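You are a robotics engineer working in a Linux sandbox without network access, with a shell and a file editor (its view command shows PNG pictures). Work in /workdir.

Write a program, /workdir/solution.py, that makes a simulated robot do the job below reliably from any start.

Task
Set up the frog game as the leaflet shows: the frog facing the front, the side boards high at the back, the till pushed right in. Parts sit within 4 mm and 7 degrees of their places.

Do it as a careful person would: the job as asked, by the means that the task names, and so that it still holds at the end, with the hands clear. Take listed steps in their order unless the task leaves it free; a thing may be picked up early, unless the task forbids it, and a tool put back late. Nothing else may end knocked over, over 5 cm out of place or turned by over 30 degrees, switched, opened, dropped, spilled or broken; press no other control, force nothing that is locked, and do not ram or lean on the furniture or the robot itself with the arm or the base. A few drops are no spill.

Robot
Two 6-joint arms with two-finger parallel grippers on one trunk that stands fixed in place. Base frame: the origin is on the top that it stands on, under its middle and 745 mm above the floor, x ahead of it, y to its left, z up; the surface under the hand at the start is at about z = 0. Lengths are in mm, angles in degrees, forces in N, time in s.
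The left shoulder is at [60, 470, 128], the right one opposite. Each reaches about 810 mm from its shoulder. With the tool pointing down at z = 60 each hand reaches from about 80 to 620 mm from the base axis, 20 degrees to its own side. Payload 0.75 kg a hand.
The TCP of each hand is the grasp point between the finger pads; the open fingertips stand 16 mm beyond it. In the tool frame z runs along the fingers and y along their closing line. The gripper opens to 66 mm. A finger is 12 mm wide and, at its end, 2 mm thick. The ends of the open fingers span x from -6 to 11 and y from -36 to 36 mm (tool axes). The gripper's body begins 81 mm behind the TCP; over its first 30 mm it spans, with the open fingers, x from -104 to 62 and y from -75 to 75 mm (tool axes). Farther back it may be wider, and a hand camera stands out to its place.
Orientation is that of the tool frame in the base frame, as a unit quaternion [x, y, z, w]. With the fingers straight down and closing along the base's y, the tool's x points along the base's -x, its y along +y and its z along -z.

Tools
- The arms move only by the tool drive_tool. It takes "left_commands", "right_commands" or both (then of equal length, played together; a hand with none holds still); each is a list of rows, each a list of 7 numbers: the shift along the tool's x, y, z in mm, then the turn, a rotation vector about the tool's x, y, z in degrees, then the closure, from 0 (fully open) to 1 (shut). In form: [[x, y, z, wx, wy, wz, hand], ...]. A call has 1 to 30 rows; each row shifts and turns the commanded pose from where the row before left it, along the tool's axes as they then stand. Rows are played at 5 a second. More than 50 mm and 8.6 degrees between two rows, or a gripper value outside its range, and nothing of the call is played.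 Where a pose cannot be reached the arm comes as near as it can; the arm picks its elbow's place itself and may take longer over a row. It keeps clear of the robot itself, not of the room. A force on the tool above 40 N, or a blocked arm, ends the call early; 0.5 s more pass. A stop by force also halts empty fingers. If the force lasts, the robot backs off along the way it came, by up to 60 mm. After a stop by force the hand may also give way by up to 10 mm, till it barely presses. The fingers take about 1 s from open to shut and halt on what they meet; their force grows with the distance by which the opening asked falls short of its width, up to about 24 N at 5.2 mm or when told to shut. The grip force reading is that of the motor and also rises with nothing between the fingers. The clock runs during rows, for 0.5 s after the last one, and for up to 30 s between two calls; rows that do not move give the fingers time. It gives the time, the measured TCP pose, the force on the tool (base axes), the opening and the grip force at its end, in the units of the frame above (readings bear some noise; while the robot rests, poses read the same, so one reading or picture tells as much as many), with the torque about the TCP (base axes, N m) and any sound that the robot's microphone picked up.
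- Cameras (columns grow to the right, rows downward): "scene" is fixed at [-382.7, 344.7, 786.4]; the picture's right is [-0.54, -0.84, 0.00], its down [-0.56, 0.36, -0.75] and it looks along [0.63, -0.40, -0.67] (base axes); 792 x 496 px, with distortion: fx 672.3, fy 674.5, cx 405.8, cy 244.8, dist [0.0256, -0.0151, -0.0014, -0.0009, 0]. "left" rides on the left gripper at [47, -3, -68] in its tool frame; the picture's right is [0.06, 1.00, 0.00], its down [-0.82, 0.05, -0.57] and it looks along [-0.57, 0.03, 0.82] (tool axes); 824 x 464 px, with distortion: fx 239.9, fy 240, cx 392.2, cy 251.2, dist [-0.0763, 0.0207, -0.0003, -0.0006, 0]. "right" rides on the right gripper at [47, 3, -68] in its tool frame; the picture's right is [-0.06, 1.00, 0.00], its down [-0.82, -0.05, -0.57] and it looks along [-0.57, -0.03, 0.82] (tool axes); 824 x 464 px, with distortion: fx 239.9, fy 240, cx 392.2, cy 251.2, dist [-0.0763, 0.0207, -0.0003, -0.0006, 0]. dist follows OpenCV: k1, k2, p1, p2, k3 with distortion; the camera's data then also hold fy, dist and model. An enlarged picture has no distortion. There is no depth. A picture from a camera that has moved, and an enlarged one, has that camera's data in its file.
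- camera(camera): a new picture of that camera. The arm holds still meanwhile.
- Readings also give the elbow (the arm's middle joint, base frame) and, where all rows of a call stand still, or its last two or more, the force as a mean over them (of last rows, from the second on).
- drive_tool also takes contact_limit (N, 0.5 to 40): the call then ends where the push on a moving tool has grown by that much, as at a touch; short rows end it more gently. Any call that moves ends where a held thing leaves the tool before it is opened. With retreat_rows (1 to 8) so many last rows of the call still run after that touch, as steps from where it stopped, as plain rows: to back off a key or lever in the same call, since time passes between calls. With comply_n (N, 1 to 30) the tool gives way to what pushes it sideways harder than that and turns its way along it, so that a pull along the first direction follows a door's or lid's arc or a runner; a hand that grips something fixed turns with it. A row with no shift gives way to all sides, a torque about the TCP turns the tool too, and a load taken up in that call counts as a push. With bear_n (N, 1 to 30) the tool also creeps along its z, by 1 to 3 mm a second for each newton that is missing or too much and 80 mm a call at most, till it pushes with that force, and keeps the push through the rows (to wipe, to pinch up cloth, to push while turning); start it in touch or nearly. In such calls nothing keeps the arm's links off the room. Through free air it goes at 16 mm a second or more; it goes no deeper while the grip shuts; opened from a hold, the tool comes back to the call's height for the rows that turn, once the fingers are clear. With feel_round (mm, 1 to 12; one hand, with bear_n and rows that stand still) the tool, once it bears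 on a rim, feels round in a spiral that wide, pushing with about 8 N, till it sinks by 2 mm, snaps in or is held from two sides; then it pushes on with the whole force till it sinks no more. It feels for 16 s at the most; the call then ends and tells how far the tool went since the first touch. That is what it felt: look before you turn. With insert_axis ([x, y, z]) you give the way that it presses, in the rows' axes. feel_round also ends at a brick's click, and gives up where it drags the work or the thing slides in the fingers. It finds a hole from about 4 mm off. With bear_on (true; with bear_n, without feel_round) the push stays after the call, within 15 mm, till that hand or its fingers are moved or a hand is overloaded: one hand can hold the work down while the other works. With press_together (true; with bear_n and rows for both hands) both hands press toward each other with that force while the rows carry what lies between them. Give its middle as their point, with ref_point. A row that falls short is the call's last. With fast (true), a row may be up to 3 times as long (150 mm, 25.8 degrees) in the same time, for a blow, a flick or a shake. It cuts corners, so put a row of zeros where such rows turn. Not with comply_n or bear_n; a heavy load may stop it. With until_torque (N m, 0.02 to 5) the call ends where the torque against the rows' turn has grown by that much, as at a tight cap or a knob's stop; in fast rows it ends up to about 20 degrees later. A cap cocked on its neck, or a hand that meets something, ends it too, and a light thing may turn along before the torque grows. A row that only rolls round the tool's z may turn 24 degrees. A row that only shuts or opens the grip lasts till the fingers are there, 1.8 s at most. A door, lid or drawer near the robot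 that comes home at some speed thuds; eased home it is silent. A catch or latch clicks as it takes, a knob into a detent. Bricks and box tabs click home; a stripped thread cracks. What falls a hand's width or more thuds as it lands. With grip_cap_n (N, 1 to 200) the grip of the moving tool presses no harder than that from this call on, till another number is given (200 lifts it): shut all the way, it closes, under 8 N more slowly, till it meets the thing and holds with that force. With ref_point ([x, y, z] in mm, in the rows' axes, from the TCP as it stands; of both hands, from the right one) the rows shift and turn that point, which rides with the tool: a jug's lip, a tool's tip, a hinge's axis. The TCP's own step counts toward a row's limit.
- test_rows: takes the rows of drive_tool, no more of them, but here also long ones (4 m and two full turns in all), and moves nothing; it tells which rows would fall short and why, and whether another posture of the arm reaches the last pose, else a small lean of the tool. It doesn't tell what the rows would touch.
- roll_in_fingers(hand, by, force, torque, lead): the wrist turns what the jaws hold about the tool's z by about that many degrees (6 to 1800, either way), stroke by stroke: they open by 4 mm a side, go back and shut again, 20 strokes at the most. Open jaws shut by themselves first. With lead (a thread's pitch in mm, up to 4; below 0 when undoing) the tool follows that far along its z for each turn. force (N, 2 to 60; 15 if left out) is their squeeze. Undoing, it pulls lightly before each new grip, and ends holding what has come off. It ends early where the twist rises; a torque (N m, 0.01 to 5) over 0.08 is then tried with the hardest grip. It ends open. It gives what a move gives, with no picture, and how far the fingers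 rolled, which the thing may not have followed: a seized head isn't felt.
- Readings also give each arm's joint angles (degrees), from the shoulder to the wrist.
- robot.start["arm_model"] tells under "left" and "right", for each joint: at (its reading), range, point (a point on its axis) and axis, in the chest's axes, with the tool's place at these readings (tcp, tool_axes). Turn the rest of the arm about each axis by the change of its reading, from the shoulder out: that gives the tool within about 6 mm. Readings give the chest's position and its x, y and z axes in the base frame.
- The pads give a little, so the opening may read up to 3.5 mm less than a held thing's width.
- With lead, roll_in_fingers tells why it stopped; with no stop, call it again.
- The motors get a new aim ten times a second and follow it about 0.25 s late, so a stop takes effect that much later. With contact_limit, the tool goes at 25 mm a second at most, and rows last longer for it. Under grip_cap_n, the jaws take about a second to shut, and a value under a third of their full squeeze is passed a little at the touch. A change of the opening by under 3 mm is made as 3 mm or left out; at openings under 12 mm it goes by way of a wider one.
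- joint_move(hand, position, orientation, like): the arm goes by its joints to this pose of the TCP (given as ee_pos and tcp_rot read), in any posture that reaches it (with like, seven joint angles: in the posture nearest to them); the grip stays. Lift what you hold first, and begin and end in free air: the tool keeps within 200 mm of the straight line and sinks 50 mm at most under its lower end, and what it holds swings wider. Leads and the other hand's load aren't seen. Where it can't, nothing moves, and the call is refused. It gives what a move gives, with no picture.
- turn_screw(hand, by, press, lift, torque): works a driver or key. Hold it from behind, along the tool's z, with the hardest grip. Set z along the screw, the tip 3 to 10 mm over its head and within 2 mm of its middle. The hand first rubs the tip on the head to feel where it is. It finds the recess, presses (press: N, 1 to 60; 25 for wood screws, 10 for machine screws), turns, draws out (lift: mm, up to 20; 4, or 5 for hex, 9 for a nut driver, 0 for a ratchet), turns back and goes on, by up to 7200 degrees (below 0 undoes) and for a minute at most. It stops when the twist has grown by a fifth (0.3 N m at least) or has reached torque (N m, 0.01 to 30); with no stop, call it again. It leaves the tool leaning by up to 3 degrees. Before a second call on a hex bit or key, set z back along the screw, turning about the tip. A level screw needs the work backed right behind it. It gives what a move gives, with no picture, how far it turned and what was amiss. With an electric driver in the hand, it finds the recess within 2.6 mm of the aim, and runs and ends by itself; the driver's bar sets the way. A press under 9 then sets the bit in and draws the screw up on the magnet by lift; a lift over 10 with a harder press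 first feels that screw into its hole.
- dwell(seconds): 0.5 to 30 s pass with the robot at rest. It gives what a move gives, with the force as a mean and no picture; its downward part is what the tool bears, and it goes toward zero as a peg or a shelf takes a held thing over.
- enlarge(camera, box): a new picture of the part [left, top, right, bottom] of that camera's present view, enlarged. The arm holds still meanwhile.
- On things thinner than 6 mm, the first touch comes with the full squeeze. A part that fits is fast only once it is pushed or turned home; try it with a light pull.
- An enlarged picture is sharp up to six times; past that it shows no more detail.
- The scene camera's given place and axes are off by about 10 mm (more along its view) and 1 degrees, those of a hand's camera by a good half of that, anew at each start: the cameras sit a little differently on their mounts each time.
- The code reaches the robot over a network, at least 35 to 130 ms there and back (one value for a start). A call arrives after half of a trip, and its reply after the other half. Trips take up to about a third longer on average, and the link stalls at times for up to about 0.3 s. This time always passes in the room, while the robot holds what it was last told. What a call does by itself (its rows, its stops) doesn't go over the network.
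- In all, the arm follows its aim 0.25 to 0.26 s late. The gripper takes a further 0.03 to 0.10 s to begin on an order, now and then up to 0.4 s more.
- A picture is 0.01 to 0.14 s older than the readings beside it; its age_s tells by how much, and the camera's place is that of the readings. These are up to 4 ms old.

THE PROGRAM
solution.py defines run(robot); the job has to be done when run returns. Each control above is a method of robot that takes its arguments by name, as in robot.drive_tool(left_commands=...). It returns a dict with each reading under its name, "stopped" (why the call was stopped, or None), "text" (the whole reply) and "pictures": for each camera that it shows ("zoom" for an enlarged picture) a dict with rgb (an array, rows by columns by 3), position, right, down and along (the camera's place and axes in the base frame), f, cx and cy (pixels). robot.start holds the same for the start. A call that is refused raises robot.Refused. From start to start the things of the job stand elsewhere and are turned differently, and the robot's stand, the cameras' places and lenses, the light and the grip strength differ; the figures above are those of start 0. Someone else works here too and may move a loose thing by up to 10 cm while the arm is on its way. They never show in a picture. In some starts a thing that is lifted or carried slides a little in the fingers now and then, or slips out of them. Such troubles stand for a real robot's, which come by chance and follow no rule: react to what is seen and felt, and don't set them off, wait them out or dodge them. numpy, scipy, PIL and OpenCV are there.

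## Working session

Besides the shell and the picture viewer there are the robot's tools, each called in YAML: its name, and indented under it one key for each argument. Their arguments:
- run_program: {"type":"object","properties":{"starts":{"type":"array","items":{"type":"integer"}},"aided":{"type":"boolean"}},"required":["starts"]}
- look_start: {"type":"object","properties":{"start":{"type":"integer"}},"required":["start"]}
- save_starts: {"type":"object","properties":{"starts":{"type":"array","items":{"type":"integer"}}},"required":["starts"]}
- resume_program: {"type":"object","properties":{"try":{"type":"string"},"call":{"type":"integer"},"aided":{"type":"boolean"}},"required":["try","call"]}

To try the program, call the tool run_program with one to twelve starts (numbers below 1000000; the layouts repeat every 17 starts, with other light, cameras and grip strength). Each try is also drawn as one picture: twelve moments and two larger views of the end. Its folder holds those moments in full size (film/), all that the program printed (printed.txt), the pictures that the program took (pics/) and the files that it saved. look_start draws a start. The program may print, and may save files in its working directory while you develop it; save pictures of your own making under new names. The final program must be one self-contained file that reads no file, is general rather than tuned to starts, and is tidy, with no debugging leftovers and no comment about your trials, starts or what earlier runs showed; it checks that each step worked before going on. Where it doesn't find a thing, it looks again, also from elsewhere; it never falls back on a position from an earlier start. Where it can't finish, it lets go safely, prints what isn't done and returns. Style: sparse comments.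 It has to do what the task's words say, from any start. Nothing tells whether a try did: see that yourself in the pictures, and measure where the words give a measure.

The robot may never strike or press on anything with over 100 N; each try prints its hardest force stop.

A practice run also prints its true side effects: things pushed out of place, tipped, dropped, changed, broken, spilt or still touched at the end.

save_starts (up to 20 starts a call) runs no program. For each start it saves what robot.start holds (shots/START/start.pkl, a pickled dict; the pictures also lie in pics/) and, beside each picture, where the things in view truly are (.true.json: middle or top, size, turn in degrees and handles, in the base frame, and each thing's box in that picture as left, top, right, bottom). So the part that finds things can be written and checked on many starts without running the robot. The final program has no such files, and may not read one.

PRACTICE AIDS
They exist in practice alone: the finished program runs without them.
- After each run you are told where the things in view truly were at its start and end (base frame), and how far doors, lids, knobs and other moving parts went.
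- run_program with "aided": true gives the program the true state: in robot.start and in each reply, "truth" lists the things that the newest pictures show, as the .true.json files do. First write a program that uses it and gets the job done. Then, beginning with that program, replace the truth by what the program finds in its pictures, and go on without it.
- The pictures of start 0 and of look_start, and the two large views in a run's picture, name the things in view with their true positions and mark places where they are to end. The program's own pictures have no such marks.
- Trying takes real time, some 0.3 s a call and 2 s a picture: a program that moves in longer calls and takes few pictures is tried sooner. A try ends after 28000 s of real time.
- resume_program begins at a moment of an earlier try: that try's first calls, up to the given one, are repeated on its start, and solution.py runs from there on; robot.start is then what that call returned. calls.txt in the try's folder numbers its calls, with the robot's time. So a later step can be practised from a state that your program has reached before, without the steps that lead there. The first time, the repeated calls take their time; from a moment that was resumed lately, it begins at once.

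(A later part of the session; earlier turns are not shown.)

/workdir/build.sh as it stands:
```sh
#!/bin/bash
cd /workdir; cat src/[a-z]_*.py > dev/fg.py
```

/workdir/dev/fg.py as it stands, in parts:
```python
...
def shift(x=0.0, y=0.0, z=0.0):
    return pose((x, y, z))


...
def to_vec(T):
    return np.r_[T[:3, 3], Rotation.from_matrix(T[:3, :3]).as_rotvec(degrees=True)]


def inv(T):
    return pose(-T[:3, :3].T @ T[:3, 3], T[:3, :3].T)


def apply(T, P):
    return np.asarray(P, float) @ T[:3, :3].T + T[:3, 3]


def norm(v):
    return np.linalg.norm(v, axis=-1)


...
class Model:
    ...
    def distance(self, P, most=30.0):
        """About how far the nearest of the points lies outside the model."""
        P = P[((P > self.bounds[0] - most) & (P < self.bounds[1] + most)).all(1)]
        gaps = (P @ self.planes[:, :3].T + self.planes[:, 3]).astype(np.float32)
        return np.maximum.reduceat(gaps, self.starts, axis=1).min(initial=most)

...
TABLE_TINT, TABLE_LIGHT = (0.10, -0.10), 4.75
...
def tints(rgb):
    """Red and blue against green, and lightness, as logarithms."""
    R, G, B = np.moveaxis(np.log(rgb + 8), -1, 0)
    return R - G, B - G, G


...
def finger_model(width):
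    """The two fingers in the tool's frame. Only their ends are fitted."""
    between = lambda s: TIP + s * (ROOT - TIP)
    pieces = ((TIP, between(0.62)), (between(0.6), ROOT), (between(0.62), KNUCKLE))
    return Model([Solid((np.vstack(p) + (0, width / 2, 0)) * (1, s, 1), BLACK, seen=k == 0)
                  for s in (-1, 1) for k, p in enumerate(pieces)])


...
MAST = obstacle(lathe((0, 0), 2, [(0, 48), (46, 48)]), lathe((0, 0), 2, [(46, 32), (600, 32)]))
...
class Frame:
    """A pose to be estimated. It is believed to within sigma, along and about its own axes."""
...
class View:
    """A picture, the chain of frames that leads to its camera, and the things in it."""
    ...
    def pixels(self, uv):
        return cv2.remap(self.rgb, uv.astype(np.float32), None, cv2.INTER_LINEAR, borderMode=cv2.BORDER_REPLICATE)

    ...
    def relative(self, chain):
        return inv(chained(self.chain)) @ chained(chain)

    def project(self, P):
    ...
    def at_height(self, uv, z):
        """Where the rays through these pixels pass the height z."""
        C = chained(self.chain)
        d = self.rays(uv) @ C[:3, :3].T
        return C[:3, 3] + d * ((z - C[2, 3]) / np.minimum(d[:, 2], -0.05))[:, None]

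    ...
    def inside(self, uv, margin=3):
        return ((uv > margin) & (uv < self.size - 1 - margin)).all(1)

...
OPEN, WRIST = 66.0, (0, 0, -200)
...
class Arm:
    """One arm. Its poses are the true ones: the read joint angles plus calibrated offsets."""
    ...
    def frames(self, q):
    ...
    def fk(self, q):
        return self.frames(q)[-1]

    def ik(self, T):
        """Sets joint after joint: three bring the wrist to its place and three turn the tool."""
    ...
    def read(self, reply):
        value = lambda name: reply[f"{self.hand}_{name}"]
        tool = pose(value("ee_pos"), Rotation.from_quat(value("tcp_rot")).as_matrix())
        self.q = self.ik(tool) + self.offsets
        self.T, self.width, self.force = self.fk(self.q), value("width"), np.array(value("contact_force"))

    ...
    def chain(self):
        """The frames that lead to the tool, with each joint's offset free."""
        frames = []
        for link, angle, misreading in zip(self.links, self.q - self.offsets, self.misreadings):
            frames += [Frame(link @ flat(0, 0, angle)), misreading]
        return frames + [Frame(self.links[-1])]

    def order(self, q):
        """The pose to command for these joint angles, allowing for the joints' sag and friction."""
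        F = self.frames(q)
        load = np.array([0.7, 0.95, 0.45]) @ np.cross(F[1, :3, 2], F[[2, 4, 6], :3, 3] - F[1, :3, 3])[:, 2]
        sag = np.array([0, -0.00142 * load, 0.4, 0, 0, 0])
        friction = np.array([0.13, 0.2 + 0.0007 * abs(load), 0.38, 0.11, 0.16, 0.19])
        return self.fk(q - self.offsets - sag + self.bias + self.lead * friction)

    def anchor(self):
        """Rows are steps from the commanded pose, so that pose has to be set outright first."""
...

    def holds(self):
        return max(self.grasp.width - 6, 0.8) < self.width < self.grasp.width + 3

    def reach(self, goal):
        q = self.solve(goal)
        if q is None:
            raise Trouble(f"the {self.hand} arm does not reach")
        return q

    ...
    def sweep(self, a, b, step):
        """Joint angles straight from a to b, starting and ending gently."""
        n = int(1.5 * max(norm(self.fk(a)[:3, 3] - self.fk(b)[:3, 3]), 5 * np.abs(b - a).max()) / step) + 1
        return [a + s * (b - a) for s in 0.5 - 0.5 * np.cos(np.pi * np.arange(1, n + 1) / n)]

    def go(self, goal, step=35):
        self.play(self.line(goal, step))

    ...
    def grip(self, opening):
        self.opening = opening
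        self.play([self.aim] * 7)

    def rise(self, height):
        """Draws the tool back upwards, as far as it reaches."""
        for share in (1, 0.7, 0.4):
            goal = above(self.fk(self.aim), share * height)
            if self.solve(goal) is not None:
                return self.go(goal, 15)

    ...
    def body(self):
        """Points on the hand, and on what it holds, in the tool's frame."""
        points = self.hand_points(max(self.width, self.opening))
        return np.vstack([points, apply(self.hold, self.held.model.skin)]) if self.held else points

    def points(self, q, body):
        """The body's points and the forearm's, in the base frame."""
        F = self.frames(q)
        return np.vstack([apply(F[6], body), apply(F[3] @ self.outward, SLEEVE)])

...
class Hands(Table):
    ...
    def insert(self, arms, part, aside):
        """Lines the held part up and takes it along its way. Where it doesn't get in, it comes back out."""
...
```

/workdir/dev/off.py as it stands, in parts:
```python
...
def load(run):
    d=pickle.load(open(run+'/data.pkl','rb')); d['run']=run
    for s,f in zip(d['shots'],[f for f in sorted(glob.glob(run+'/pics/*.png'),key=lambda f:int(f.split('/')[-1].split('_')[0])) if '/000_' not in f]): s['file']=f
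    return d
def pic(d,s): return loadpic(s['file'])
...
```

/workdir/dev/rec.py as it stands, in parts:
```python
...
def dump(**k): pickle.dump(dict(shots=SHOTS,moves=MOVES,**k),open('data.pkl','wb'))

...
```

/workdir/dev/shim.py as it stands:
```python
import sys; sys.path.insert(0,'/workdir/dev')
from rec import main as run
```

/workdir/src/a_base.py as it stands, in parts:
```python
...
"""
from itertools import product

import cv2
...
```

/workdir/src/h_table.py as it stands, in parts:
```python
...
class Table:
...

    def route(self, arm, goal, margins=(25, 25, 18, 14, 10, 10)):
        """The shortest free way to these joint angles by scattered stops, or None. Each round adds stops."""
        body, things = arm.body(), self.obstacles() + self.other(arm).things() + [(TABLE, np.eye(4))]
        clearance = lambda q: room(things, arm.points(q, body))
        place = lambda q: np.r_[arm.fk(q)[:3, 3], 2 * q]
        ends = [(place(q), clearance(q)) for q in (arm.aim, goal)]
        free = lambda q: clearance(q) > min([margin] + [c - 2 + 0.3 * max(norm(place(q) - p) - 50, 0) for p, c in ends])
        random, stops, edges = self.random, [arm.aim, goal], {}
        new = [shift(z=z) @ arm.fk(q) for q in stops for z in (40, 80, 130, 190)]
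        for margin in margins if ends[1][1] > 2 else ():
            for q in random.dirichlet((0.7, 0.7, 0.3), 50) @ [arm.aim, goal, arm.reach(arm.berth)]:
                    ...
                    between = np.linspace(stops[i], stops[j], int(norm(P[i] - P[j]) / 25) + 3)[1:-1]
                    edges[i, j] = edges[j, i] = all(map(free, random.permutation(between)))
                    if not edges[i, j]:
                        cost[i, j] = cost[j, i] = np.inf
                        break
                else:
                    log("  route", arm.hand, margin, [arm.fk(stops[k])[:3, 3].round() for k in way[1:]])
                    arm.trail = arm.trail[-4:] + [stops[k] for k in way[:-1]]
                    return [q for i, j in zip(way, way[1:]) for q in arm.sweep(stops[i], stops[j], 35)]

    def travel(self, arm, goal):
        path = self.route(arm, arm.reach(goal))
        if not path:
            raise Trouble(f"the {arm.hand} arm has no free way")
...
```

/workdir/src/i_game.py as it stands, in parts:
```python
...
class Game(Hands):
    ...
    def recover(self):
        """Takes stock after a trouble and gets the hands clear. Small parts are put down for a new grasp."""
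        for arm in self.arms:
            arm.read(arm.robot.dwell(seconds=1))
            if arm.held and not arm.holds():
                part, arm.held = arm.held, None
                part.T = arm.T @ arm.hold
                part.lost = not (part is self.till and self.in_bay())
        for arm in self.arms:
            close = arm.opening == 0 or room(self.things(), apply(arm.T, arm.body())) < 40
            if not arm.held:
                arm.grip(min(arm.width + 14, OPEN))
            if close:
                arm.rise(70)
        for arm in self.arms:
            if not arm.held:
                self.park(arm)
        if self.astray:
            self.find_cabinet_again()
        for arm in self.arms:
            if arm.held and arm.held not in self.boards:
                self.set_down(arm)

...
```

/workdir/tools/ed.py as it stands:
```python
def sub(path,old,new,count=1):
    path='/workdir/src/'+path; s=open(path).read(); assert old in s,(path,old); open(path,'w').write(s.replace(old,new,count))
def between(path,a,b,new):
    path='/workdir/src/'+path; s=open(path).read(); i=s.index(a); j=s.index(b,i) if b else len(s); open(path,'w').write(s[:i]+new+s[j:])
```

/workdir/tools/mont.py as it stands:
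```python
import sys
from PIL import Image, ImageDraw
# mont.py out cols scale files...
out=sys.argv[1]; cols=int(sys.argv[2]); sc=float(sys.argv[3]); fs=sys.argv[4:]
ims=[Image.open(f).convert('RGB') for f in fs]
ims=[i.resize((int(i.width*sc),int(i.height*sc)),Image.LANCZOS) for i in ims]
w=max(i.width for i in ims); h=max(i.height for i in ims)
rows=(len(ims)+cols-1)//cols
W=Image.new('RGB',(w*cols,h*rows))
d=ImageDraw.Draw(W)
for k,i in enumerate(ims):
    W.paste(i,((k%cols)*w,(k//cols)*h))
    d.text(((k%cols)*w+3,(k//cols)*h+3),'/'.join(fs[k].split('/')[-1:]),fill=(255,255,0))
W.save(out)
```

```bash
cd /workdir; cat > /tmp/e.py <<'EOF'
from ed import *
sub('e_arm.py','''    def holds(self):
''','''    def admits(self, path):
        """Whether the robot, which keeps clear of itself, would let the arm run through these joint angles."""
        poses = [self.command] + [self.order(q) for q in path[(len(path) - 1) % (len(path) // 30 + 1)::len(path) // 30 + 1]]
        rows = [to_vec(inv(a) @ b).tolist() + [float(1 - self.opening / OPEN)] for a, b in zip(poses, poses[1:])]
        return "every row is in reach" in self.robot.test_rows(**{self.hand + "_commands": rows})["text"]

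    def holds(self):
''')
EOF
PYTHONPATH=tools python /tmp/e.py; ./build.sh; cat > solution.py <<'EOF'
import sys; sys.path.insert(0,'/workdir/dev')
from vz import *
import fg, time
fg.log=lambda *a:None
def run(robot):
    d=pickle.load(open('/workdir/runs/026_start519/data.pkl','rb'))
    a=Arm(robot,'left'); a.offsets=d['offsets']['left']; a.read(robot.start); a.anchor(); a.go(a.berth); a.grip(40)
    tr=robot.test_rows
    class R:
        def test_rows(s,**k):
            t0=time.time(); r=tr(**k); print(len(k['left_commands']),r['text'][:600],round(time.time()-t0,2)); return r
    a.robot=R()
    goal=[m for m in d['moves'] if m[0]=='left' and m[1]>=510][1][2]
    print(goal,a.fk(goal)[:3,3])
    G=a.fk(goal)
    mid=a.ik(shift(60,120,90)@G)
    print(a.admits(a.sweep(a.aim,mid,35)))
    print(a.admits(a.sweep(a.aim,mid,35)+a.sweep(mid,goal,35)))
    print(a.admits(a.sweep(a.aim,mid,35)+a.sweep(mid,a.ik(shift(10,-10,0)@G),35)))
    print(a.admits([goal]))
    print(a.admits([a.ik(shift(10,-10,0)@G)]))
    for name,P in (('hand',apply(G,a.body())),('sleeve',a.points(goal,a.body()[:1]))): print(name,MAST.distance(P,200))
    print([F[:3,3] for F in a.frames(goal)])
EOF
```

```text
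(no output)
```

run_program:
  starts: [519]
  aided: true

```text
start 519: the program ran to its end; ended at 6 s after 8 calls; force stops 0; side effects: none; picture: runs/029_start519/film.png
truly, at the start (base frame, mm): frog game cabinet middle [180.0, -50.0, 48.0], turned -90.0 degrees; arched back board middle [392.0, 219.0, 66.0], turned 36.0 degrees; sloping side board middle [343.0, 287.0, 46.0], turned 36.0 degrees; little bridge middle [304.0, -407.0, 19.0], turned -86.0 degrees; sloping side board middle [368.0, 253.0, 46.0], turned 36.0 degrees; little bridge middle [323.0, -282.0, 19.0], turned -89.0 degrees; brass frog middle [370.0, -155.0, 29.0], turned -77.0 degrees; paddle wheel middle [223.0, -448.0, 15.0], turned 0.0 degrees; token till middle [188.0, -298.0, 21.0], turned -101.0 degrees; board rest middle [368.0, 253.0, 12.0], turned -54.0 degrees; game leaflet middle [530.0, -422.0, 133.0], turned -85.0 degrees; brass polish tin middle [565.0, 470.0, 55.0], turned -80.0 degrees
truly, at the end (base frame, mm): frog game cabinet middle [180.0, -50.0, 48.0], turned -90.0 degrees; arched back board middle [392.0, 219.0, 66.0], turned 36.0 degrees; sloping side board middle [343.0, 287.0, 46.0], turned 36.0 degrees; little bridge middle [304.0, -407.0, 19.0], turned -86.0 degrees; sloping side board middle [368.0, 253.0, 46.0], turned 36.0 degrees; little bridge middle [323.0, -282.0, 19.0], turned -89.0 degrees; brass frog middle [370.0, -155.0, 29.0], turned -77.0 degrees; paddle wheel middle [223.0, -448.0, 15.0], turned 0.0 degrees; token till middle [188.0, -298.0, 21.0], turned -101.0 degrees; board rest middle [368.0, 253.0, 12.0], turned -54.0 degrees; game leaflet middle [530.0, -422.0, 133.0], turned -85.0 degrees; brass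 polish tin middle [565.0, 470.0, 55.0], turned -80.0 degrees
[121.66  17.84  81.74 -41.64  92.73 100.32] [-42.27  51.31 200.11]
19 every row is in reach 0.37
True
26 left hand would fall short: row 26 (row 26: the arm would meet the robot's body; short by 7.0 mm and 0.0 degrees; no clear posture reaches the last pose from here; it does with the tool turned by [-9.0, 6.0, -10.0] degrees about the base axes) 0.11
False
27 left hand would fall short: row 26, 27 (row 26: the arm would meet the robot's body; short by 18.0 mm and 0.0 degrees; no clear posture reaches the last pose from here) 0.13
False
1 every row is in reach 0.09
True
1 left hand would fall short: row 1 (row 1: the arm would meet the robot's body; short by 52.0 mm and 6.0 degrees; no clear posture reaches the last pose from here) 0.11
False
hand 16.33773
sleeve 78.16165
[array([ 60.29, 470.08,  80.  ]), array([ 60.29, 470.08, 128.  ]), array([-17.75, 343.66, 395.33]), array([-121.33,  175.82,  362.15]), array([-173.08,   91.91,  345.48]), array([-104.49,   70.64,  269.27]), array([-42.27,  51.31, 200.11])]
```

```bash
cd /workdir; cp dev/shim.py solution.py; cat > /tmp/e.py <<'EOF'
from ed import *
sub('a_base.py','from itertools import product\n','from contextlib import suppress\nfrom itertools import product\n')
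sub('h_table.py','''    def route(self, arm, goal, margins=(25, 25, 18, 14, 10, 10)):
        """The shortest free way to these joint angles by scattered stops, or None. Each round adds stops."""
''','''    def ways(self, arm, goal, margins=(25, 25, 18, 14, 10, 10)):
        """Yields short free ways to these joint angles, by scattered stops. Each round adds stops."""
''')
sub('h_table.py','''                    return [q for i, j in zip(way, way[1:]) for q in arm.sweep(stops[i], stops[j], 35)]

    def travel(self, arm, goal):
        path = self.route(arm, arm.reach(goal))
''','''                    edges.update({(i, j): False for i, j in zip(way + way[1:], way[1:] + [1] + way) if i != j})
                    yield [q for i, j in zip(way, way[1:]) for q in arm.sweep(stops[i], stops[j], 35)]
                    break

    def route(self, arm, goal):
        return next(filter(arm.admits, self.ways(arm, goal)), None)

    def travel(self, arm, goal):
        path = self.route(arm, arm.reach(goal)) or next(self.ways(arm, arm.reach(goal)), None)
''')
sub('h_table.py','''                    edges.update({(i, j): False for i, j in zip(way + way[1:], way[1:] + [1] + way) if i != j})
''','''                    for i, j in zip(way, way[1:]):
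                        edges[i, j] = edges[j, i] = False
''')
sub('i_game.py','''            if close:
                arm.rise(70)
''','''            with suppress(Trouble):
                arm.rise(70 * close)
''')
sub('i_game.py','''            with suppress(Trouble):
                arm.rise(70 * close)
''','''            if close:
                with suppress(Trouble):
                    arm.rise(70)
''')
EOF
PYTHONPATH=tools python /tmp/e.py; ./build.sh
show(){ f=runs/026_start$1/log.txt; for n in $(grep -n "^TROUBLE.*$2" $f | cut -d: -f1); do echo "--- $1"; sed -n "$((n-$3)),$((n+$4))p" $f | cut -c1-200; done; }; show 515 till 12 8; show 516 till 6 8; show 529 bridge 12 1; show 517 reach 14 2
```

```text
--- 515
sight [(0.68, 124), (0.68, 177), (0.46, 37)] cab [-0.01  0.15 -0.7   0.12] slip [ 0.02 -0.03  0.13 -0.01 -0.06  0.03]
   [ 588 sight ] t 942.9
   [ 590 sight ] t 942.9
step [-1.2  -0.7  -0.23 -1.2  -0.77 -0.39] [-0.6 -6.3 -1.3]
sight [(0.62, 128), (0.61, 155), (0.41, 32)] cab [ 1.73 -1.14  0.78 -0.73] slip [-0.33 -0.02 -0.92  0.01 -0.52 -0.06]
   [ 593 sight ] t 947.1
   [ 595 sight ] t 947.1
step [-3.84 -4.63  2.06 -4.48  0.24  0.9 ] [-1.3 10.3 -2.3]
sight [(0.78, 127), (0.37, 185), (0.19, 31)] cab [-0.06  2.05 -1.06  0.4 ] slip [-1.11 -0.03  0.52 -0.01  1.8  -0.04]
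   [ 598 sight ] t 951.1
   [ 600 sight ] t 951.1

TROUBLE the till is not where it should be
  route left 25 [array([230., 340., 240.])]
set down till 0 [ 236.66 -331.14   36.32]
  route right 25 [array([  33., -169.,  141.]), array([ 145., -272.,  190.]), array([ 210., -356.,  133.]), array([ 237., -331.,   81.])]
===== till
plan till 23.44 right [23. -4. 34.] [0. 0. 0.] 8
  route right 25 [array([ 239., -339.,  109.]), array([ 237., -332.,   99.])]
refit till 0.91 [ 2.   -2.33 -0.5  -0.06  0.01 -0.62]
   [ 614 refit ] t 996.5
--- 516
refit till 0.51 [-3.78  0.76  0.03 -0.    0.   -0.21]
   [ 462 refit ] t 822.8
  approach [ 0.41  0.45 -1.86]
refit till 0.4 [ 0.16  0.19  0.05 -0.    0.   -0.02]
   [ 465 refit ] t 826.6

TROUBLE the till is not where it was
  route right 25 [array([ 230., -340.,  240.])]
===== till
  route right 25 [array([ 100., -270.,  248.])]
  route right 25 [array([  63., -199.,  248.])]
  spot [(2.53, array([  84., -229.,   -4.]), -83, 1), (2.53, array([  84., -229.,   -4.]), -83, 1), (2.52, array([  84., -229.,   -4.]), -83, 1), (2.45, array([  84., -228.,   31.]), 30, 179)]
   [ 474 find ] t 853.2
   [ 477 find ] t 853.2
  route right 25 [array([ 107., -271.,  248.])]
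--- 516
refit till 0.84 [ 0.68  1.1  -0.06 -0.    0.01 -0.  ]
   [ 543 refit ] t 983.6
  approach [ 0.07  0.66 -0.57]
refit till 0.34 [ 0.42 -0.12 -0.02  0.01 -0.   -0.32]
   [ 546 refit ] t 987.6

TROUBLE the till is not where it was
  route right 25 [array([ 230., -340.,  240.])]
===== till
  route right 25 [array([ 272., -336.,  248.])]
  route right 25 [array([ 193., -344.,  248.])]
  spot [(2.29, array([ 201., -308.,   -3.]), -83, 1), (2.27, array([ 201., -308.,   -3.]), -83, 0), (2.24, array([ 201., -308.,   -3.]), -83, 0), (2.04, array([ 201., -307.,   31.]), 40, 179)]
   [ 555 find ] t 1016.7
   [ 558 find ] t 1016.7
sits till [280.13 -65.86 -11.27 276.   -94.3  -11.08]
--- 529
  approach [-1.84 -0.3  -2.36 -1.57 -0.21 -2.39]
  approach [ 0.75 -0.47  0.35  0.47 -0.56  0.28]
sight [(0.92, 144), (0.48, 197), (0.9, 10)] cab [-0.01 -0.03  0.01  0.03] slip [ 3.07 -0.08 -3.75 -0.14 -7.83 -0.19]
   [ 192 sight ] t 354.4
   [ 194 sight ] t 354.4
lined up [-0.33 -1.05 -0.21 -0.86 -0.65  7.62] (0, 0)
  approach [0.94 1.04 4.01 0.76 0.98 4.31]
  approach [-0.97  0.08 -0.68 -0.97  0.08 -0.59]
sight [(0.9, 138), (0.38, 245), (0.76, 17)] cab [ 0.15 -0.24  0.03  0.02] slip [-0.76  0.04  0.53  0.19  2.38  0.01]
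   [ 198 sight ] t 365.9
   [ 200 sight ] t 365.9

TROUBLE the left bridge is not where it should be
  route left 25 [array([230., 340., 240.])]
--- 529
sight [(0.89, 173), (0.46, 191), (1.0, 11)] cab [-0.23 -0.09 -0.02  0.03] slip [ 0.45 -0.02 -0.44 -0.12 -1.56 -0.02]
   [ 237 sight ] t 448.3
   [ 239 sight ] t 448.3
lined up [-0.61  0.84  0.85 -0.63  0.8   2.48] (0, 0)
sight [(0.9, 139), (0.49, 217), (0.93, 28)] cab [ 0.14  0.33  0.06 -0.01] slip [-2.61  0.12  3.5   0.51  7.14 -0.03]
   [ 242 sight ] t 454.8
   [ 244 sight ] t 454.8
step [ 1.05  0.65  4.53  0.65  0.66 -2.31] [ -0.9 -10.6   2. ]
sight [(0.89, 135), (0.36, 230), (0.87, 31)] cab [ 0.07 -0.26 -0.24  0.04] slip [ 1.62 -0.09 -2.48 -0.32 -4.25  0.  ]
   [ 247 sight ] t 464.5
   [ 249 sight ] t 464.5

TROUBLE the left bridge is not where it should be
  route left 25 [array([230., 340., 240.])]
--- 517
refit left bridge 0.79 [ 0.32  0.44 -0.07 -0.    0.    0.37]
   [ 192 refit ] t 372.3
  approach [-0.78  3.18 -0.46]
  approach [ 0.46  0.17 -0.55]
refit left bridge 0.68 [ 0.54  0.2  -0.06  0.01 -0.   -0.19]
   [ 196 refit ] t 378.5
grasp off [-0.79 -0.69 -1.04  0.09  0.15  0.38] width 14.8
  watch left -68.15 -80 -50
  route left 25 [array([317., 137., 197.])]
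  route right 25 [array([266., -87., 211.]), array([178.,  71., 144.])]
sight [(0.83, 220), (0.8, 209), (0.93, 27)] cab [-0.74  0.84  0.19  0.08] slip [ -0.89  -0.03   6.5   -0.12 -11.87   0.21]
   [ 204 sight ] t 401.7
   [ 206 sight ] t 401.7

TROUBLE the right arm does not reach
  route left 25 [array([230., 340., 240.])]
set down left bridge 0 [ 319.48 -216.27   40.12]
```

```bash
cd /workdir; python tools/mont.py /tmp/a.png 2 0.95 runs/026_start515/v/598_sight.jpg runs/026_start515/v/600_sight.jpg runs/026_start516/v/465_refit.jpg runs/026_start516/v/546_refit.jpg runs/026_start529/v/198_sight.jpg runs/026_start529/v/200_sight.jpg
```

```text
(no output)
```

View /tmp/a.png

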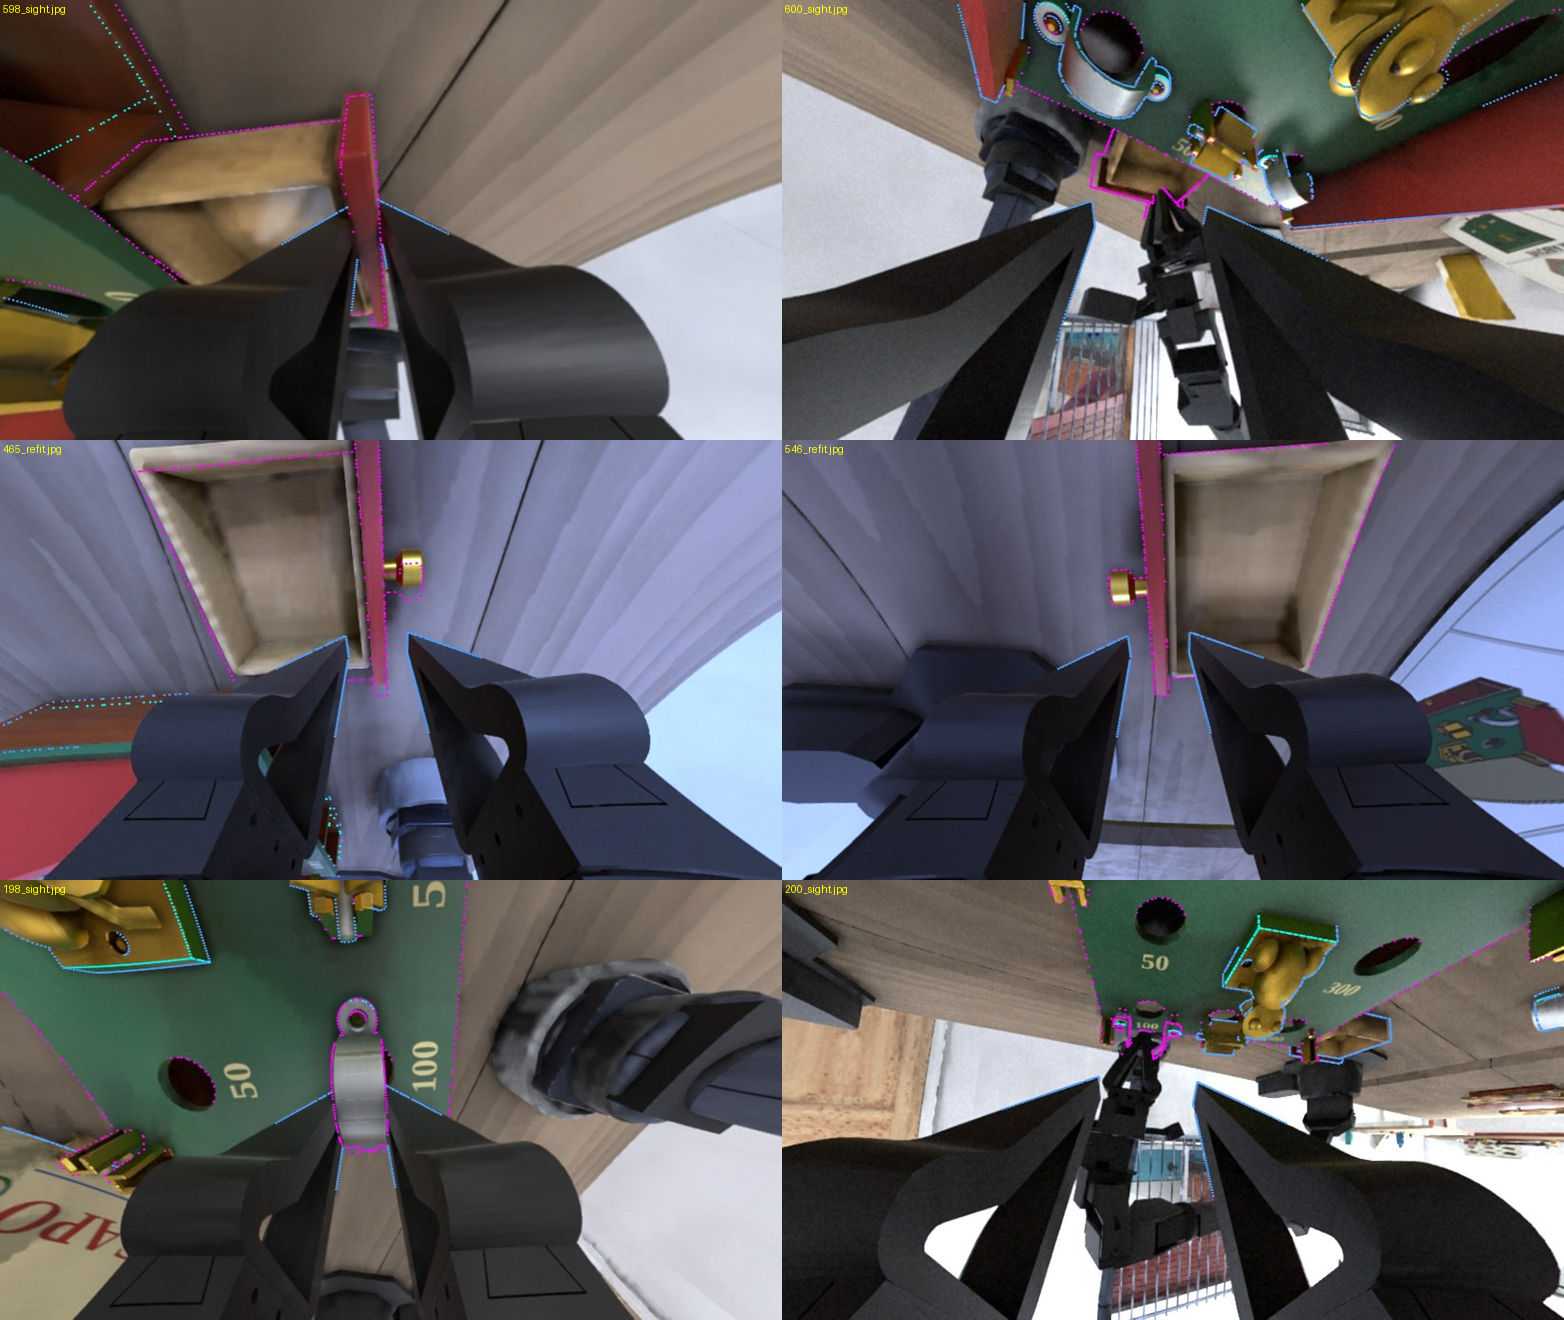

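```bash
cd /workdir/dev; cat > bal3.py <<'EOF'
"""table tint after finger balance, per run and hand"""
from off import *
def stage1(d,s):
    v=View(pic(d,s),[Frame(s['T']),Frame(s['mount'])]); model=finger_model(s['width']); chain=v.chain[:1]; self=v
    def grey(solids):
        blend = lambda P: np.random.default_rng(0).dirichlet(np.full(len(P), 0.7), 300) @ P
        uv = self.project(apply(self.relative(chain), np.vstack([blend(s.points) for s in solids])))
        seen = self.pixels(uv[None, self.inside(uv)])[0] + 0.5
        seen = seen[seen.sum(1) > min(20, 0.5 * seen.sum(1).max())]
        return np.median(seen[seen.sum(1) < 2 * np.percentile(seen.sum(1), 30)], 0)
    ends, roots = grey(model.solids[::3]), grey(model.solids[1::3] + model.solids[2::3])
    g=(30 * roots[1] / roots / max(ends[1], roots[1])).astype(np.float32); v.rgb*=g
    uv = np.mgrid[0:self.size[0]:5, 0:self.size[1] // 2:5].reshape(2, -1).T
    x, y, _ = self.at_height(uv, 0).T
    r, b, light = tints(self.pixels(uv[None])[0])
    likely = (x > -60) & (x < 600) & (np.abs(y) < 620) & (light > 4)
    return g,np.c_[r,b,light][likely].astype(np.float32),len(light)
def mode(S,n,start,widths):
    seen,table=S[:,:2],np.array(start)
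    for width in widths:
        weight = np.exp(-0.5 * (norm(seen - table) / width) ** 2)
        table = (weight @ seen + 5 * table) / (weight.sum() + 5)
    return table,weight.sum()/n,weight@S[:,2]/max(weight.sum(),1e-9)
if __name__=='__main__':
    out={}
    for r in sorted(glob.glob('/workdir/runs/026_*'))+sorted(glob.glob('/workdir/runs/023_*')):
        d=load(r)
        out[r]=[(s['hand'],s['n'],*stage1(d,s)) for s in d['shots']]
    pickle.dump(out,open('/tmp/bal3.pkl','wb'))
EOF
time python bal3.py; cat > /tmp/b.py <<'EOF'
import sys; sys.path.insert(0,'/workdir/dev')
from bal3 import *
out=pickle.load(open('/tmp/bal3.pkl','rb'))
for r,L in out.items():
    for h in ('left','right'):
        R=[(n,g,*mode(S,N,TABLE_TINT,(0.09,0.08,0.07,0.06,0.05,0.04,0.03,0.03))) for hh,n,g,S,N in L if hh==h]
        ok=[x for x in R if x[3]>0.04 and norm(x[2]-TABLE_TINT)<0.22]
        t=np.array([x[2] for x in ok]); li=np.array([x[4] for x in ok]); g=np.log([x[1] for x in ok]); gg=np.c_[g[:,0]-g[:,1],g[:,2]-g[:,1]]
        raw=t-gg/1.08; m=np.median(t,0); mr=np.median(raw,0)
        print(r[-3:],h[0],len(R),len(ok),'tint',m,'mad',np.median(abs(t-m),0),'out>.06:',(norm(t-m)>0.06).sum(),'| raw mad',np.median(abs(raw-mr),0),'out',(norm(raw-mr)>0.06).sum(),'| light %.2f mad %.2f rawmad %.2f'%(np.median(li),np.median(abs(li-np.median(li))),np.median(abs(li-g[:,1]-np.median(li-g[:,1])))))
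EOF
python /tmp/b.py
```

```text
514 l 85 85 tint [ 0.1  -0.12] mad [0.02 0.02] out>.06: 25 | raw mad [0. 0.] out 7 | light 4.41 mad 0.14 rawmad 0.06
514 r 92 89 tint [ 0.05 -0.09] mad [0.02 0.02] out>.06: 19 | raw mad [0.   0.01] out 8 | light 4.56 mad 0.08 rawmad 0.06
515 l 105 99 tint [ 0.1  -0.13] mad [0.01 0.02] out>.06: 9 | raw mad [0. 0.] out 2 | light 4.57 mad 0.13 rawmad 0.07
515 r 117 111 tint [ 0.08 -0.1 ] mad [0.02 0.02] out>.06: 22 | raw mad [0. 0.] out 7 | light 4.59 mad 0.09 rawmad 0.06
516 l 83 83 tint [ 0.11 -0.13] mad [0.01 0.02] out>.06: 7 | raw mad [0.01 0.  ] out 2 | light 4.45 mad 0.08 rawmad 0.08
516 r 106 92 tint [ 0.01 -0.06] mad [0.03 0.03] out>.06: 36 | raw mad [0.   0.01] out 9 | light 4.51 mad 0.13 rawmad 0.06
517 l 104 104 tint [ 0.1  -0.13] mad [0.01 0.01] out>.06: 9 | raw mad [0. 0.] out 7 | light 4.45 mad 0.05 rawmad 0.07
517 r 114 114 tint [ 0.11 -0.11] mad [0.01 0.02] out>.06: 14 | raw mad [0. 0.] out 1 | light 4.39 mad 0.10 rawmad 0.09
518 l 89 89 tint [ 0.09 -0.12] mad [0.01 0.03] out>.06: 29 | raw mad [0.01 0.01] out 12 | light 4.40 mad 0.15 rawmad 0.08
518 r 97 94 tint [ 0.09 -0.1 ] mad [0.02 0.03] out>.06: 22 | raw mad [0. 0.] out 7 | light 4.55 mad 0.17 rawmad 0.07
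519 l 96 96 tint [ 0.1  -0.14] mad [0.01 0.02] out>.06: 32 | raw mad [0.   0.01] out 13 | light 4.51 mad 0.10 rawmad 0.08
519 r 105 103 tint [ 0.09 -0.11] mad [0.01 0.02] out>.06: 18 | raw mad [0. 0.] out 0 | light 4.47 mad 0.10 rawmad 0.05
520 l 97 94 tint [ 0.08 -0.13] mad [0.02 0.02] out>.06: 31 | raw mad [0.01 0.  ] out 22 | light 4.39 mad 0.07 rawmad 0.08
520 r 101 99 tint [ 0.08 -0.09] mad [0.01 0.03] out>.06: 17 | raw mad [0.   0.01] out 7 | light 4.48 mad 0.14 rawmad 0.09
521 l 79 79 tint [ 0.09 -0.11] mad [0.01 0.02] out>.06: 11 | raw mad [0. 0.] out 0 | light 4.46 mad 0.06 rawmad 0.07
521 r 85 84 tint [ 0.08 -0.11] mad [0.01 0.02] out>.06: 17 | raw mad [0. 0.] out 0 | light 4.60 mad 0.09 rawmad 0.06
522 l 82 79 tint [ 0.09 -0.11] mad [0.01 0.02] out>.06: 16 | raw mad [0.01 0.01] out 9 | light 4.42 mad 0.08 rawmad 0.06
522 r 89 86 tint [ 0.09 -0.11] mad [0.01 0.02] out>.06: 24 | raw mad [0.   0.01] out 7 | light 4.52 mad 0.10 rawmad 0.05
529 l 106 106 tint [ 0.09 -0.12] mad [0.01 0.01] out>.06: 13 | raw mad [0. 0.] out 0 | light 4.40 mad 0.07 rawmad 0.06
529 r 115 115 tint [ 0.09 -0.1 ] mad [0.01 0.02] out>.06: 16 | raw mad [0.   0.01] out 7 | light 4.33 mad 0.14 rawmad 0.06
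532 l 107 106 tint [ 0.11 -0.16] mad [0.01 0.01] out>.06: 14 | raw mad [0. 0.] out 7 | light 4.52 mad 0.06 rawmad 0.04
532 r 119 117 tint [ 0.1  -0.14] mad [0.02 0.02] out>.06: 14 | raw mad [0. 0.] out 7 | light 4.58 mad 0.08 rawmad 0.06
533 l 95 95 tint [ 0.09 -0.11] mad [0.02 0.02] out>.06: 6 | raw mad [0.01 0.  ] out 0 | light 4.40 mad 0.07 rawmad 0.07
533 r 105 103 tint [ 0.1  -0.12] mad [0.01 0.02] out>.06: 33 | raw mad [0.   0.01] out 18 | light 4.43 mad 0.10 rawmad 0.07
500 l 74 74 tint [ 0.09 -0.13] mad [0.01 0.01] out>.06: 8 | raw mad [0. 0.] out 0 | light 4.45 mad 0.07 rawmad 0.06
500 r 79 77 tint [ 0.09 -0.11] mad [0.01 0.02] out>.06: 14 | raw mad [0. 0.] out 5 | light 4.41 mad 0.13 rawmad 0.06
501 l 80 79 tint [ 0.1  -0.13] mad [0.01 0.03] out>.06: 32 | raw mad [0. 0.] out 11 | light 4.50 mad 0.12 rawmad 0.05
501 r 98 96 tint [ 0.09 -0.11] mad [0.02 0.03] out>.06: 27 | raw mad [0. 0.] out 7 | light 4.54 mad 0.12 rawmad 0.09
502 l 110 107 tint [ 0.06 -0.11] mad [0.02 0.02] out>.06: 28 | raw mad [0.   0.01] out 3 | light 4.40 mad 0.11 rawmad 0.07
502 r 118 118 tint [ 0.09 -0.12] mad [0.02 0.03] out>.06: 48 | raw mad [0.   0.01] out 32 | light 4.57 mad 0.15 rawmad 0.08
503 l 151 131 tint [ 0.11 -0.13] mad [0.01 0.01] out>.06: 13 | raw mad [0. 0.] out 0 | light 4.49 mad 0.15 rawmad 0.06
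503 r 164 159 tint [ 0.05 -0.12] mad [0.03 0.02] out>.06: 48 | raw mad [0.   0.01] out 7 | light 4.89 mad 0.25 rawmad 0.05
504 l 82 78 tint [ 0.07 -0.1 ] mad [0.01 0.01] out>.06: 19 | raw mad [0.01 0.  ] out 0 | light 4.45 mad 0.05 rawmad 0.06
504 r 87 85 tint [ 0.08 -0.1 ] mad [0.02 0.02] out>.06: 23 | raw mad [0.   0.01] out 5 | light 4.58 mad 0.13 rawmad 0.10
505 l 85 84 tint [ 0.08 -0.12] mad [0.01 0.03] out>.06: 18 | raw mad [0. 0.] out 7 | light 4.38 mad 0.11 rawmad 0.06
505 r 92 89 tint [ 0.09 -0.12] mad [0.01 0.02] out>.06: 16 | raw mad [0. 0.] out 8 | light 4.45 mad 0.06 rawmad 0.09
506 l 120 120 tint [ 0.07 -0.14] mad [0.02 0.05] out>.06: 56 | raw mad [0.02 0.02] out 48 | light 4.53 mad 0.12 rawmad 0.10
506 r 124 124 tint [ 0.08 -0.12] mad [0.03 0.01] out>.06: 28 | raw mad [0.   0.01] out 11 | light 4.66 mad 0.22 rawmad 0.04
507 l 106 106 tint [ 0.1  -0.14] mad [0.02 0.03] out>.06: 32 | raw mad [0. 0.] out 2 | light 4.30 mad 0.06 rawmad 0.06
507 r 114 112 tint [ 0.11 -0.1 ] mad [0.01 0.04] out>.06: 39 | raw mad [0.   0.01] out 7 | light 4.37 mad 0.09 rawmad 0.07
508 l 76 76 tint [ 0.11 -0.13] mad [0.01 0.02] out>.06: 11 | raw mad [0. 0.] out 5 | light 4.45 mad 0.06 rawmad 0.06
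508 r 85 83 tint [ 0.11 -0.11] mad [0.01 0.02] out>.06: 13 | raw mad [0. 0.] out 7 | light 4.45 mad 0.12 rawmad 0.09
509 l 166 164 tint [ 0.1  -0.11] mad [0.01 0.02] out>.06: 26 | raw mad [0. 0.] out 12 | light 4.37 mad 0.02 rawmad 0.06
509 r 184 182 tint [ 0.07 -0.11] mad [0.01 0.01] out>.06: 45 | raw mad [0. 0.] out 7 | light 4.27 mad 0.06 rawmad 0.06
510 l 77 76 tint [ 0.1  -0.11] mad [0.01 0.01] out>.06: 17 | raw mad [0.01 0.01] out 12 | light 4.40 mad 0.08 rawmad 0.07
510 r 82 80 tint [ 0.08 -0.09] mad [0.02 0.02] out>.06: 25 | raw mad [0.   0.01] out 10 | light 4.56 mad 0.15 rawmad 0.07
511 l 79 79 tint [ 0.1  -0.12] mad [0.02 0.02] out>.06: 15 | raw mad [0.   0.01] out 0 | light 4.44 mad 0.06 rawmad 0.08
511 r 84 83 tint [ 0.09 -0.11] mad [0.01 0.02] out>.06: 18 | raw mad [0.   0.01] out 7 | light 4.51 mad 0.14 rawmad 0.05
real	2m23.015s
user	2m0.707s
sys	0m14.232s
```

```bash
cd /workdir/dev; cat > /tmp/b.py <<'EOF'
import sys; sys.path.insert(0,'/workdir/dev')
from bal3 import *
out=pickle.load(open('/tmp/bal3.pkl','rb'))
# raw table tint using start at run median
for r,L in out.items():
    for h in ('left','right'):
        R=[]
        for hh,n,g,S,N in L:
            if hh!=h: continue
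            G=(np.exp(S[:,2])-8); rgb=np.c_[np.exp(S[:,0]+S[:,2])-8,G,np.exp(S[:,1]+S[:,2])-8]
            R.append((n,g,rgb/g,N,S))
        gains=[]
        for n,g,raw,N,S in R[:9]:
            t,w,l=mode(S,N,TABLE_TINT,(0.09,0.08,0.07,0.06,0.05,0.04,0.03,0.03))
            if w>0.04 and norm(t-TABLE_TINT)<0.22: gains.append(np.log(g)+1.08*np.insert(TABLE_TINT-t,1,0)+TABLE_LIGHT-l)
        g0=np.exp(np.median(gains,0)); res=[]
        for n,g,raw,N,S in R:
            S2=np.array(tints(np.maximum(raw*g0,0))).T; S2=S2[S2[:,2]>4]
            t,w,l=mode(S2,N,TABLE_TINT,(0.04,0.035,0.03,0.03,0.03))
            res.append((*(t-TABLE_TINT),w,l-TABLE_LIGHT))
        res=np.array(res); ok=res[:,2]>0.03; e=norm(res[ok,:2])
        print(r[-3:],h[0],len(gains),g0,'ok %d/%d'%(ok.sum(),len(ok)),'tint err 50/90/max',np.percentile(e,[50,90,100]),'light',np.percentile(res[ok,3],[0,10,50,90,100]))
EOF
python /tmp/b.py
```

```text
514 l 9 [1.47 1.44 1.42] ok 85/85 tint err 50/90/max [0.01 0.02 0.03] light [-0.21 -0.09 -0.01  0.07  0.12]
514 r 9 [1.1  1.27 1.41] ok 91/92 tint err 50/90/max [0.01 0.02 0.03] light [-0.15 -0.06  0.02  0.1   0.19]
515 l 9 [1.49 1.49 1.5 ] ok 105/105 tint err 50/90/max [0.02 0.02 0.03] light [-0.13 -0.07  0.02  0.16  0.21]
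515 r 9 [1.3  1.32 1.35] ok 115/117 tint err 50/90/max [0.01 0.01 0.02] light [-0.24 -0.13 -0.04  0.07  0.16]
516 l 9 [1.56 1.49 1.5 ] ok 83/83 tint err 50/90/max [0.01 0.02 0.03] light [-0.21 -0.07  0.04  0.17  0.32]
516 r 9 [1.34 1.65 1.96] ok 106/106 tint err 50/90/max [0.01 0.02 0.04] light [-0.23 -0.06  0.04  0.13  0.24]
517 l 9 [1.17 1.16 1.11] ok 104/104 tint err 50/90/max [0.   0.01 0.02] light [-0.25 -0.16 -0.05  0.03  0.15]
517 r 9 [0.94 0.89 0.84] ok 114/114 tint err 50/90/max [0.01 0.01 0.02] light [-0.28 -0.16 -0.02  0.1   0.18]
518 l 9 [1.66 1.73 1.84] ok 89/89 tint err 50/90/max [0.01 0.02 0.02] light [-0.16 -0.08  0.06  0.16  0.27]
518 r 9 [1.21 1.25 1.3 ] ok 95/97 tint err 50/90/max [0.01 0.02 0.02] light [-0.25 -0.12  0.04  0.14  0.24]
519 l 9 [1.37 1.41 1.45] ok 96/96 tint err 50/90/max [0.01 0.02 0.02] light [-0.15 -0.08  0.03  0.17  0.3 ]
519 r 9 [1.11 1.15 1.18] ok 105/105 tint err 50/90/max [0.01 0.02 0.02] light [-0.27 -0.08  0.02  0.11  0.18]
520 l 9 [1.4  1.47 1.52] ok 97/97 tint err 50/90/max [0.01 0.01 0.02] light [-0.24 -0.17 -0.05  0.1   0.15]
520 r 9 [1.49 1.57 1.6 ] ok 100/101 tint err 50/90/max [0.01 0.01 0.02] light [-0.15 -0.07  0.07  0.18  0.3 ]
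521 l 9 [1.35 1.37 1.4 ] ok 79/79 tint err 50/90/max [0.01 0.01 0.02] light [-0.25 -0.13 -0.01  0.08  0.14]
521 r 9 [1.11 1.15 1.18] ok 84/85 tint err 50/90/max [0.01 0.01 0.02] light [-0.19 -0.14 -0.05  0.04  0.18]
522 l 9 [1.26 1.23 1.27] ok 82/82 tint err 50/90/max [0.01 0.02 0.02] light [-0.15 -0.1   0.02  0.15  0.23]
522 r 9 [1.05 1.07 1.12] ok 86/89 tint err 50/90/max [0.01 0.02 0.02] light [-0.18 -0.1  -0.01  0.08  0.18]
529 l 9 [1.66 1.77 1.86] ok 106/106 tint err 50/90/max [0.01 0.01 0.01] light [-0.19 -0.13  0.03  0.11  0.2 ]
529 r 9 [0.84 0.88 0.89] ok 115/115 tint err 50/90/max [0.01 0.01 0.01] light [-0.19 -0.1  -0.01  0.08  0.2 ]
532 l 9 [1.24 1.23 1.21] ok 107/107 tint err 50/90/max [0.   0.01 0.01] light [-0.13 -0.06  0.01  0.07  0.17]
532 r 9 [1.4  1.39 1.34] ok 118/119 tint err 50/90/max [0.01 0.01 0.02] light [-0.23 -0.13 -0.05  0.04  0.14]
533 l 9 [1.49 1.53 1.54] ok 95/95 tint err 50/90/max [0.01 0.02 0.02] light [-0.17 -0.08  0.05  0.16  0.33]
533 r 9 [1.09 1.01 0.96] ok 103/105 tint err 50/90/max [0.01 0.02 0.03] light [-0.23 -0.1   0.    0.14  0.21]
500 l 9 [1.11 1.17 1.17] ok 74/74 tint err 50/90/max [0.01 0.01 0.02] light [-0.16 -0.07  0.04  0.12  0.19]
500 r 9 [0.99 1.01 0.99] ok 78/79 tint err 50/90/max [0.01 0.02 0.02] light [-0.2  -0.12 -0.01  0.07  0.15]
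501 l 9 [1.72 1.8  1.92] ok 77/80 tint err 50/90/max [0.01 0.02 0.02] light [-0.09  0.04  0.14  0.22  0.27]
501 r 9 [1.54 1.58 1.63] ok 97/98 tint err 50/90/max [0.02 0.02 0.03] light [-0.25 -0.07  0.08  0.19  0.31]
502 l 9 [1.25 1.35 1.5 ] ok 110/110 tint err 50/90/max [0.01 0.04 0.04] light [-0.18 -0.08  0.01  0.12  0.21]
502 r 9 [1.3  1.32 1.41] ok 118/118 tint err 50/90/max [0.01 0.02 0.03] light [-0.2  -0.07  0.02  0.13  0.2 ]
503 l 9 [1.43 1.35 1.31] ok 151/151 tint err 50/90/max [0.02 0.02 0.03] light [-0.14 -0.09  0.02  0.14  0.23]
503 r 9 [1.28 1.29 1.28] ok 162/164 tint err 50/90/max [0.02 0.02 0.12] light [-0.16 -0.05  0.06  0.14  0.35]
504 l 9 [1.28 1.36 1.51] ok 82/82 tint err 50/90/max [0.02 0.04 0.04] light [-0.17 -0.08  0.05  0.14  0.23]
504 r 9 [1.33 1.41 1.48] ok 86/87 tint err 50/90/max [0.01 0.02 0.02] light [-0.18 -0.05  0.04  0.21  0.32]
505 l 9 [1.19 1.27 1.31] ok 85/85 tint err 50/90/max [0.01 0.02 0.02] light [-0.1  -0.06  0.08  0.19  0.26]
505 r 9 [1.38 1.41 1.45] ok 89/92 tint err 50/90/max [0.   0.01 0.02] light [-0.24 -0.12  0.07  0.21  0.31]
506 l 9 [1.32 1.33 1.4 ] ok 120/120 tint err 50/90/max [0.01 0.02 0.03] light [-0.2  -0.06  0.06  0.16  0.26]
506 r 9 [1.33 1.32 1.35] ok 124/124 tint err 50/90/max [0.01 0.02 0.02] light [-0.14 -0.06  0.03  0.11  0.21]
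507 l 9 [1.57 1.57 1.51] ok 106/106 tint err 50/90/max [0.01 0.01 0.02] light [-0.13 -0.08  0.03  0.14  0.24]
507 r 9 [1.75 1.7  1.63] ok 112/114 tint err 50/90/max [0.01 0.02 0.04] light [-0.22 -0.05  0.07  0.16  0.21]
508 l 9 [1.74 1.7  1.73] ok 76/76 tint err 50/90/max [0.01 0.01 0.01] light [-0.18 -0.05  0.05  0.19  0.33]
508 r 9 [1.48 1.43 1.44] ok 84/85 tint err 50/90/max [0.01 0.01 0.01] light [-0.18 -0.08  0.06  0.19  0.25]
509 l 9 [1.38 1.37 1.36] ok 166/166 tint err 50/90/max [0.01 0.01 0.01] light [-0.21 -0.12 -0.04  0.08  0.16]
509 r 9 [1.43 1.55 1.63] ok 183/184 tint err 50/90/max [0.   0.01 0.02] light [-0.2  -0.09  0.    0.1   0.23]
510 l 9 [1.35 1.36 1.44] ok 77/77 tint err 50/90/max [0.01 0.02 0.02] light [-0.2  -0.04  0.06  0.18  0.33]
510 r 9 [1.29 1.35 1.45] ok 79/82 tint err 50/90/max [0.01 0.02 0.02] light [-0.12 -0.06  0.06  0.19  0.26]
511 l 9 [1.35 1.34 1.33] ok 79/79 tint err 50/90/max [0.01 0.02 0.03] light [-0.16 -0.09  0.05  0.16  0.28]
511 r 9 [1.45 1.45 1.47] ok 84/84 tint err 50/90/max [0.01 0.03 0.03] light [-0.21 -0.08  0.02  0.09  0.16]
```

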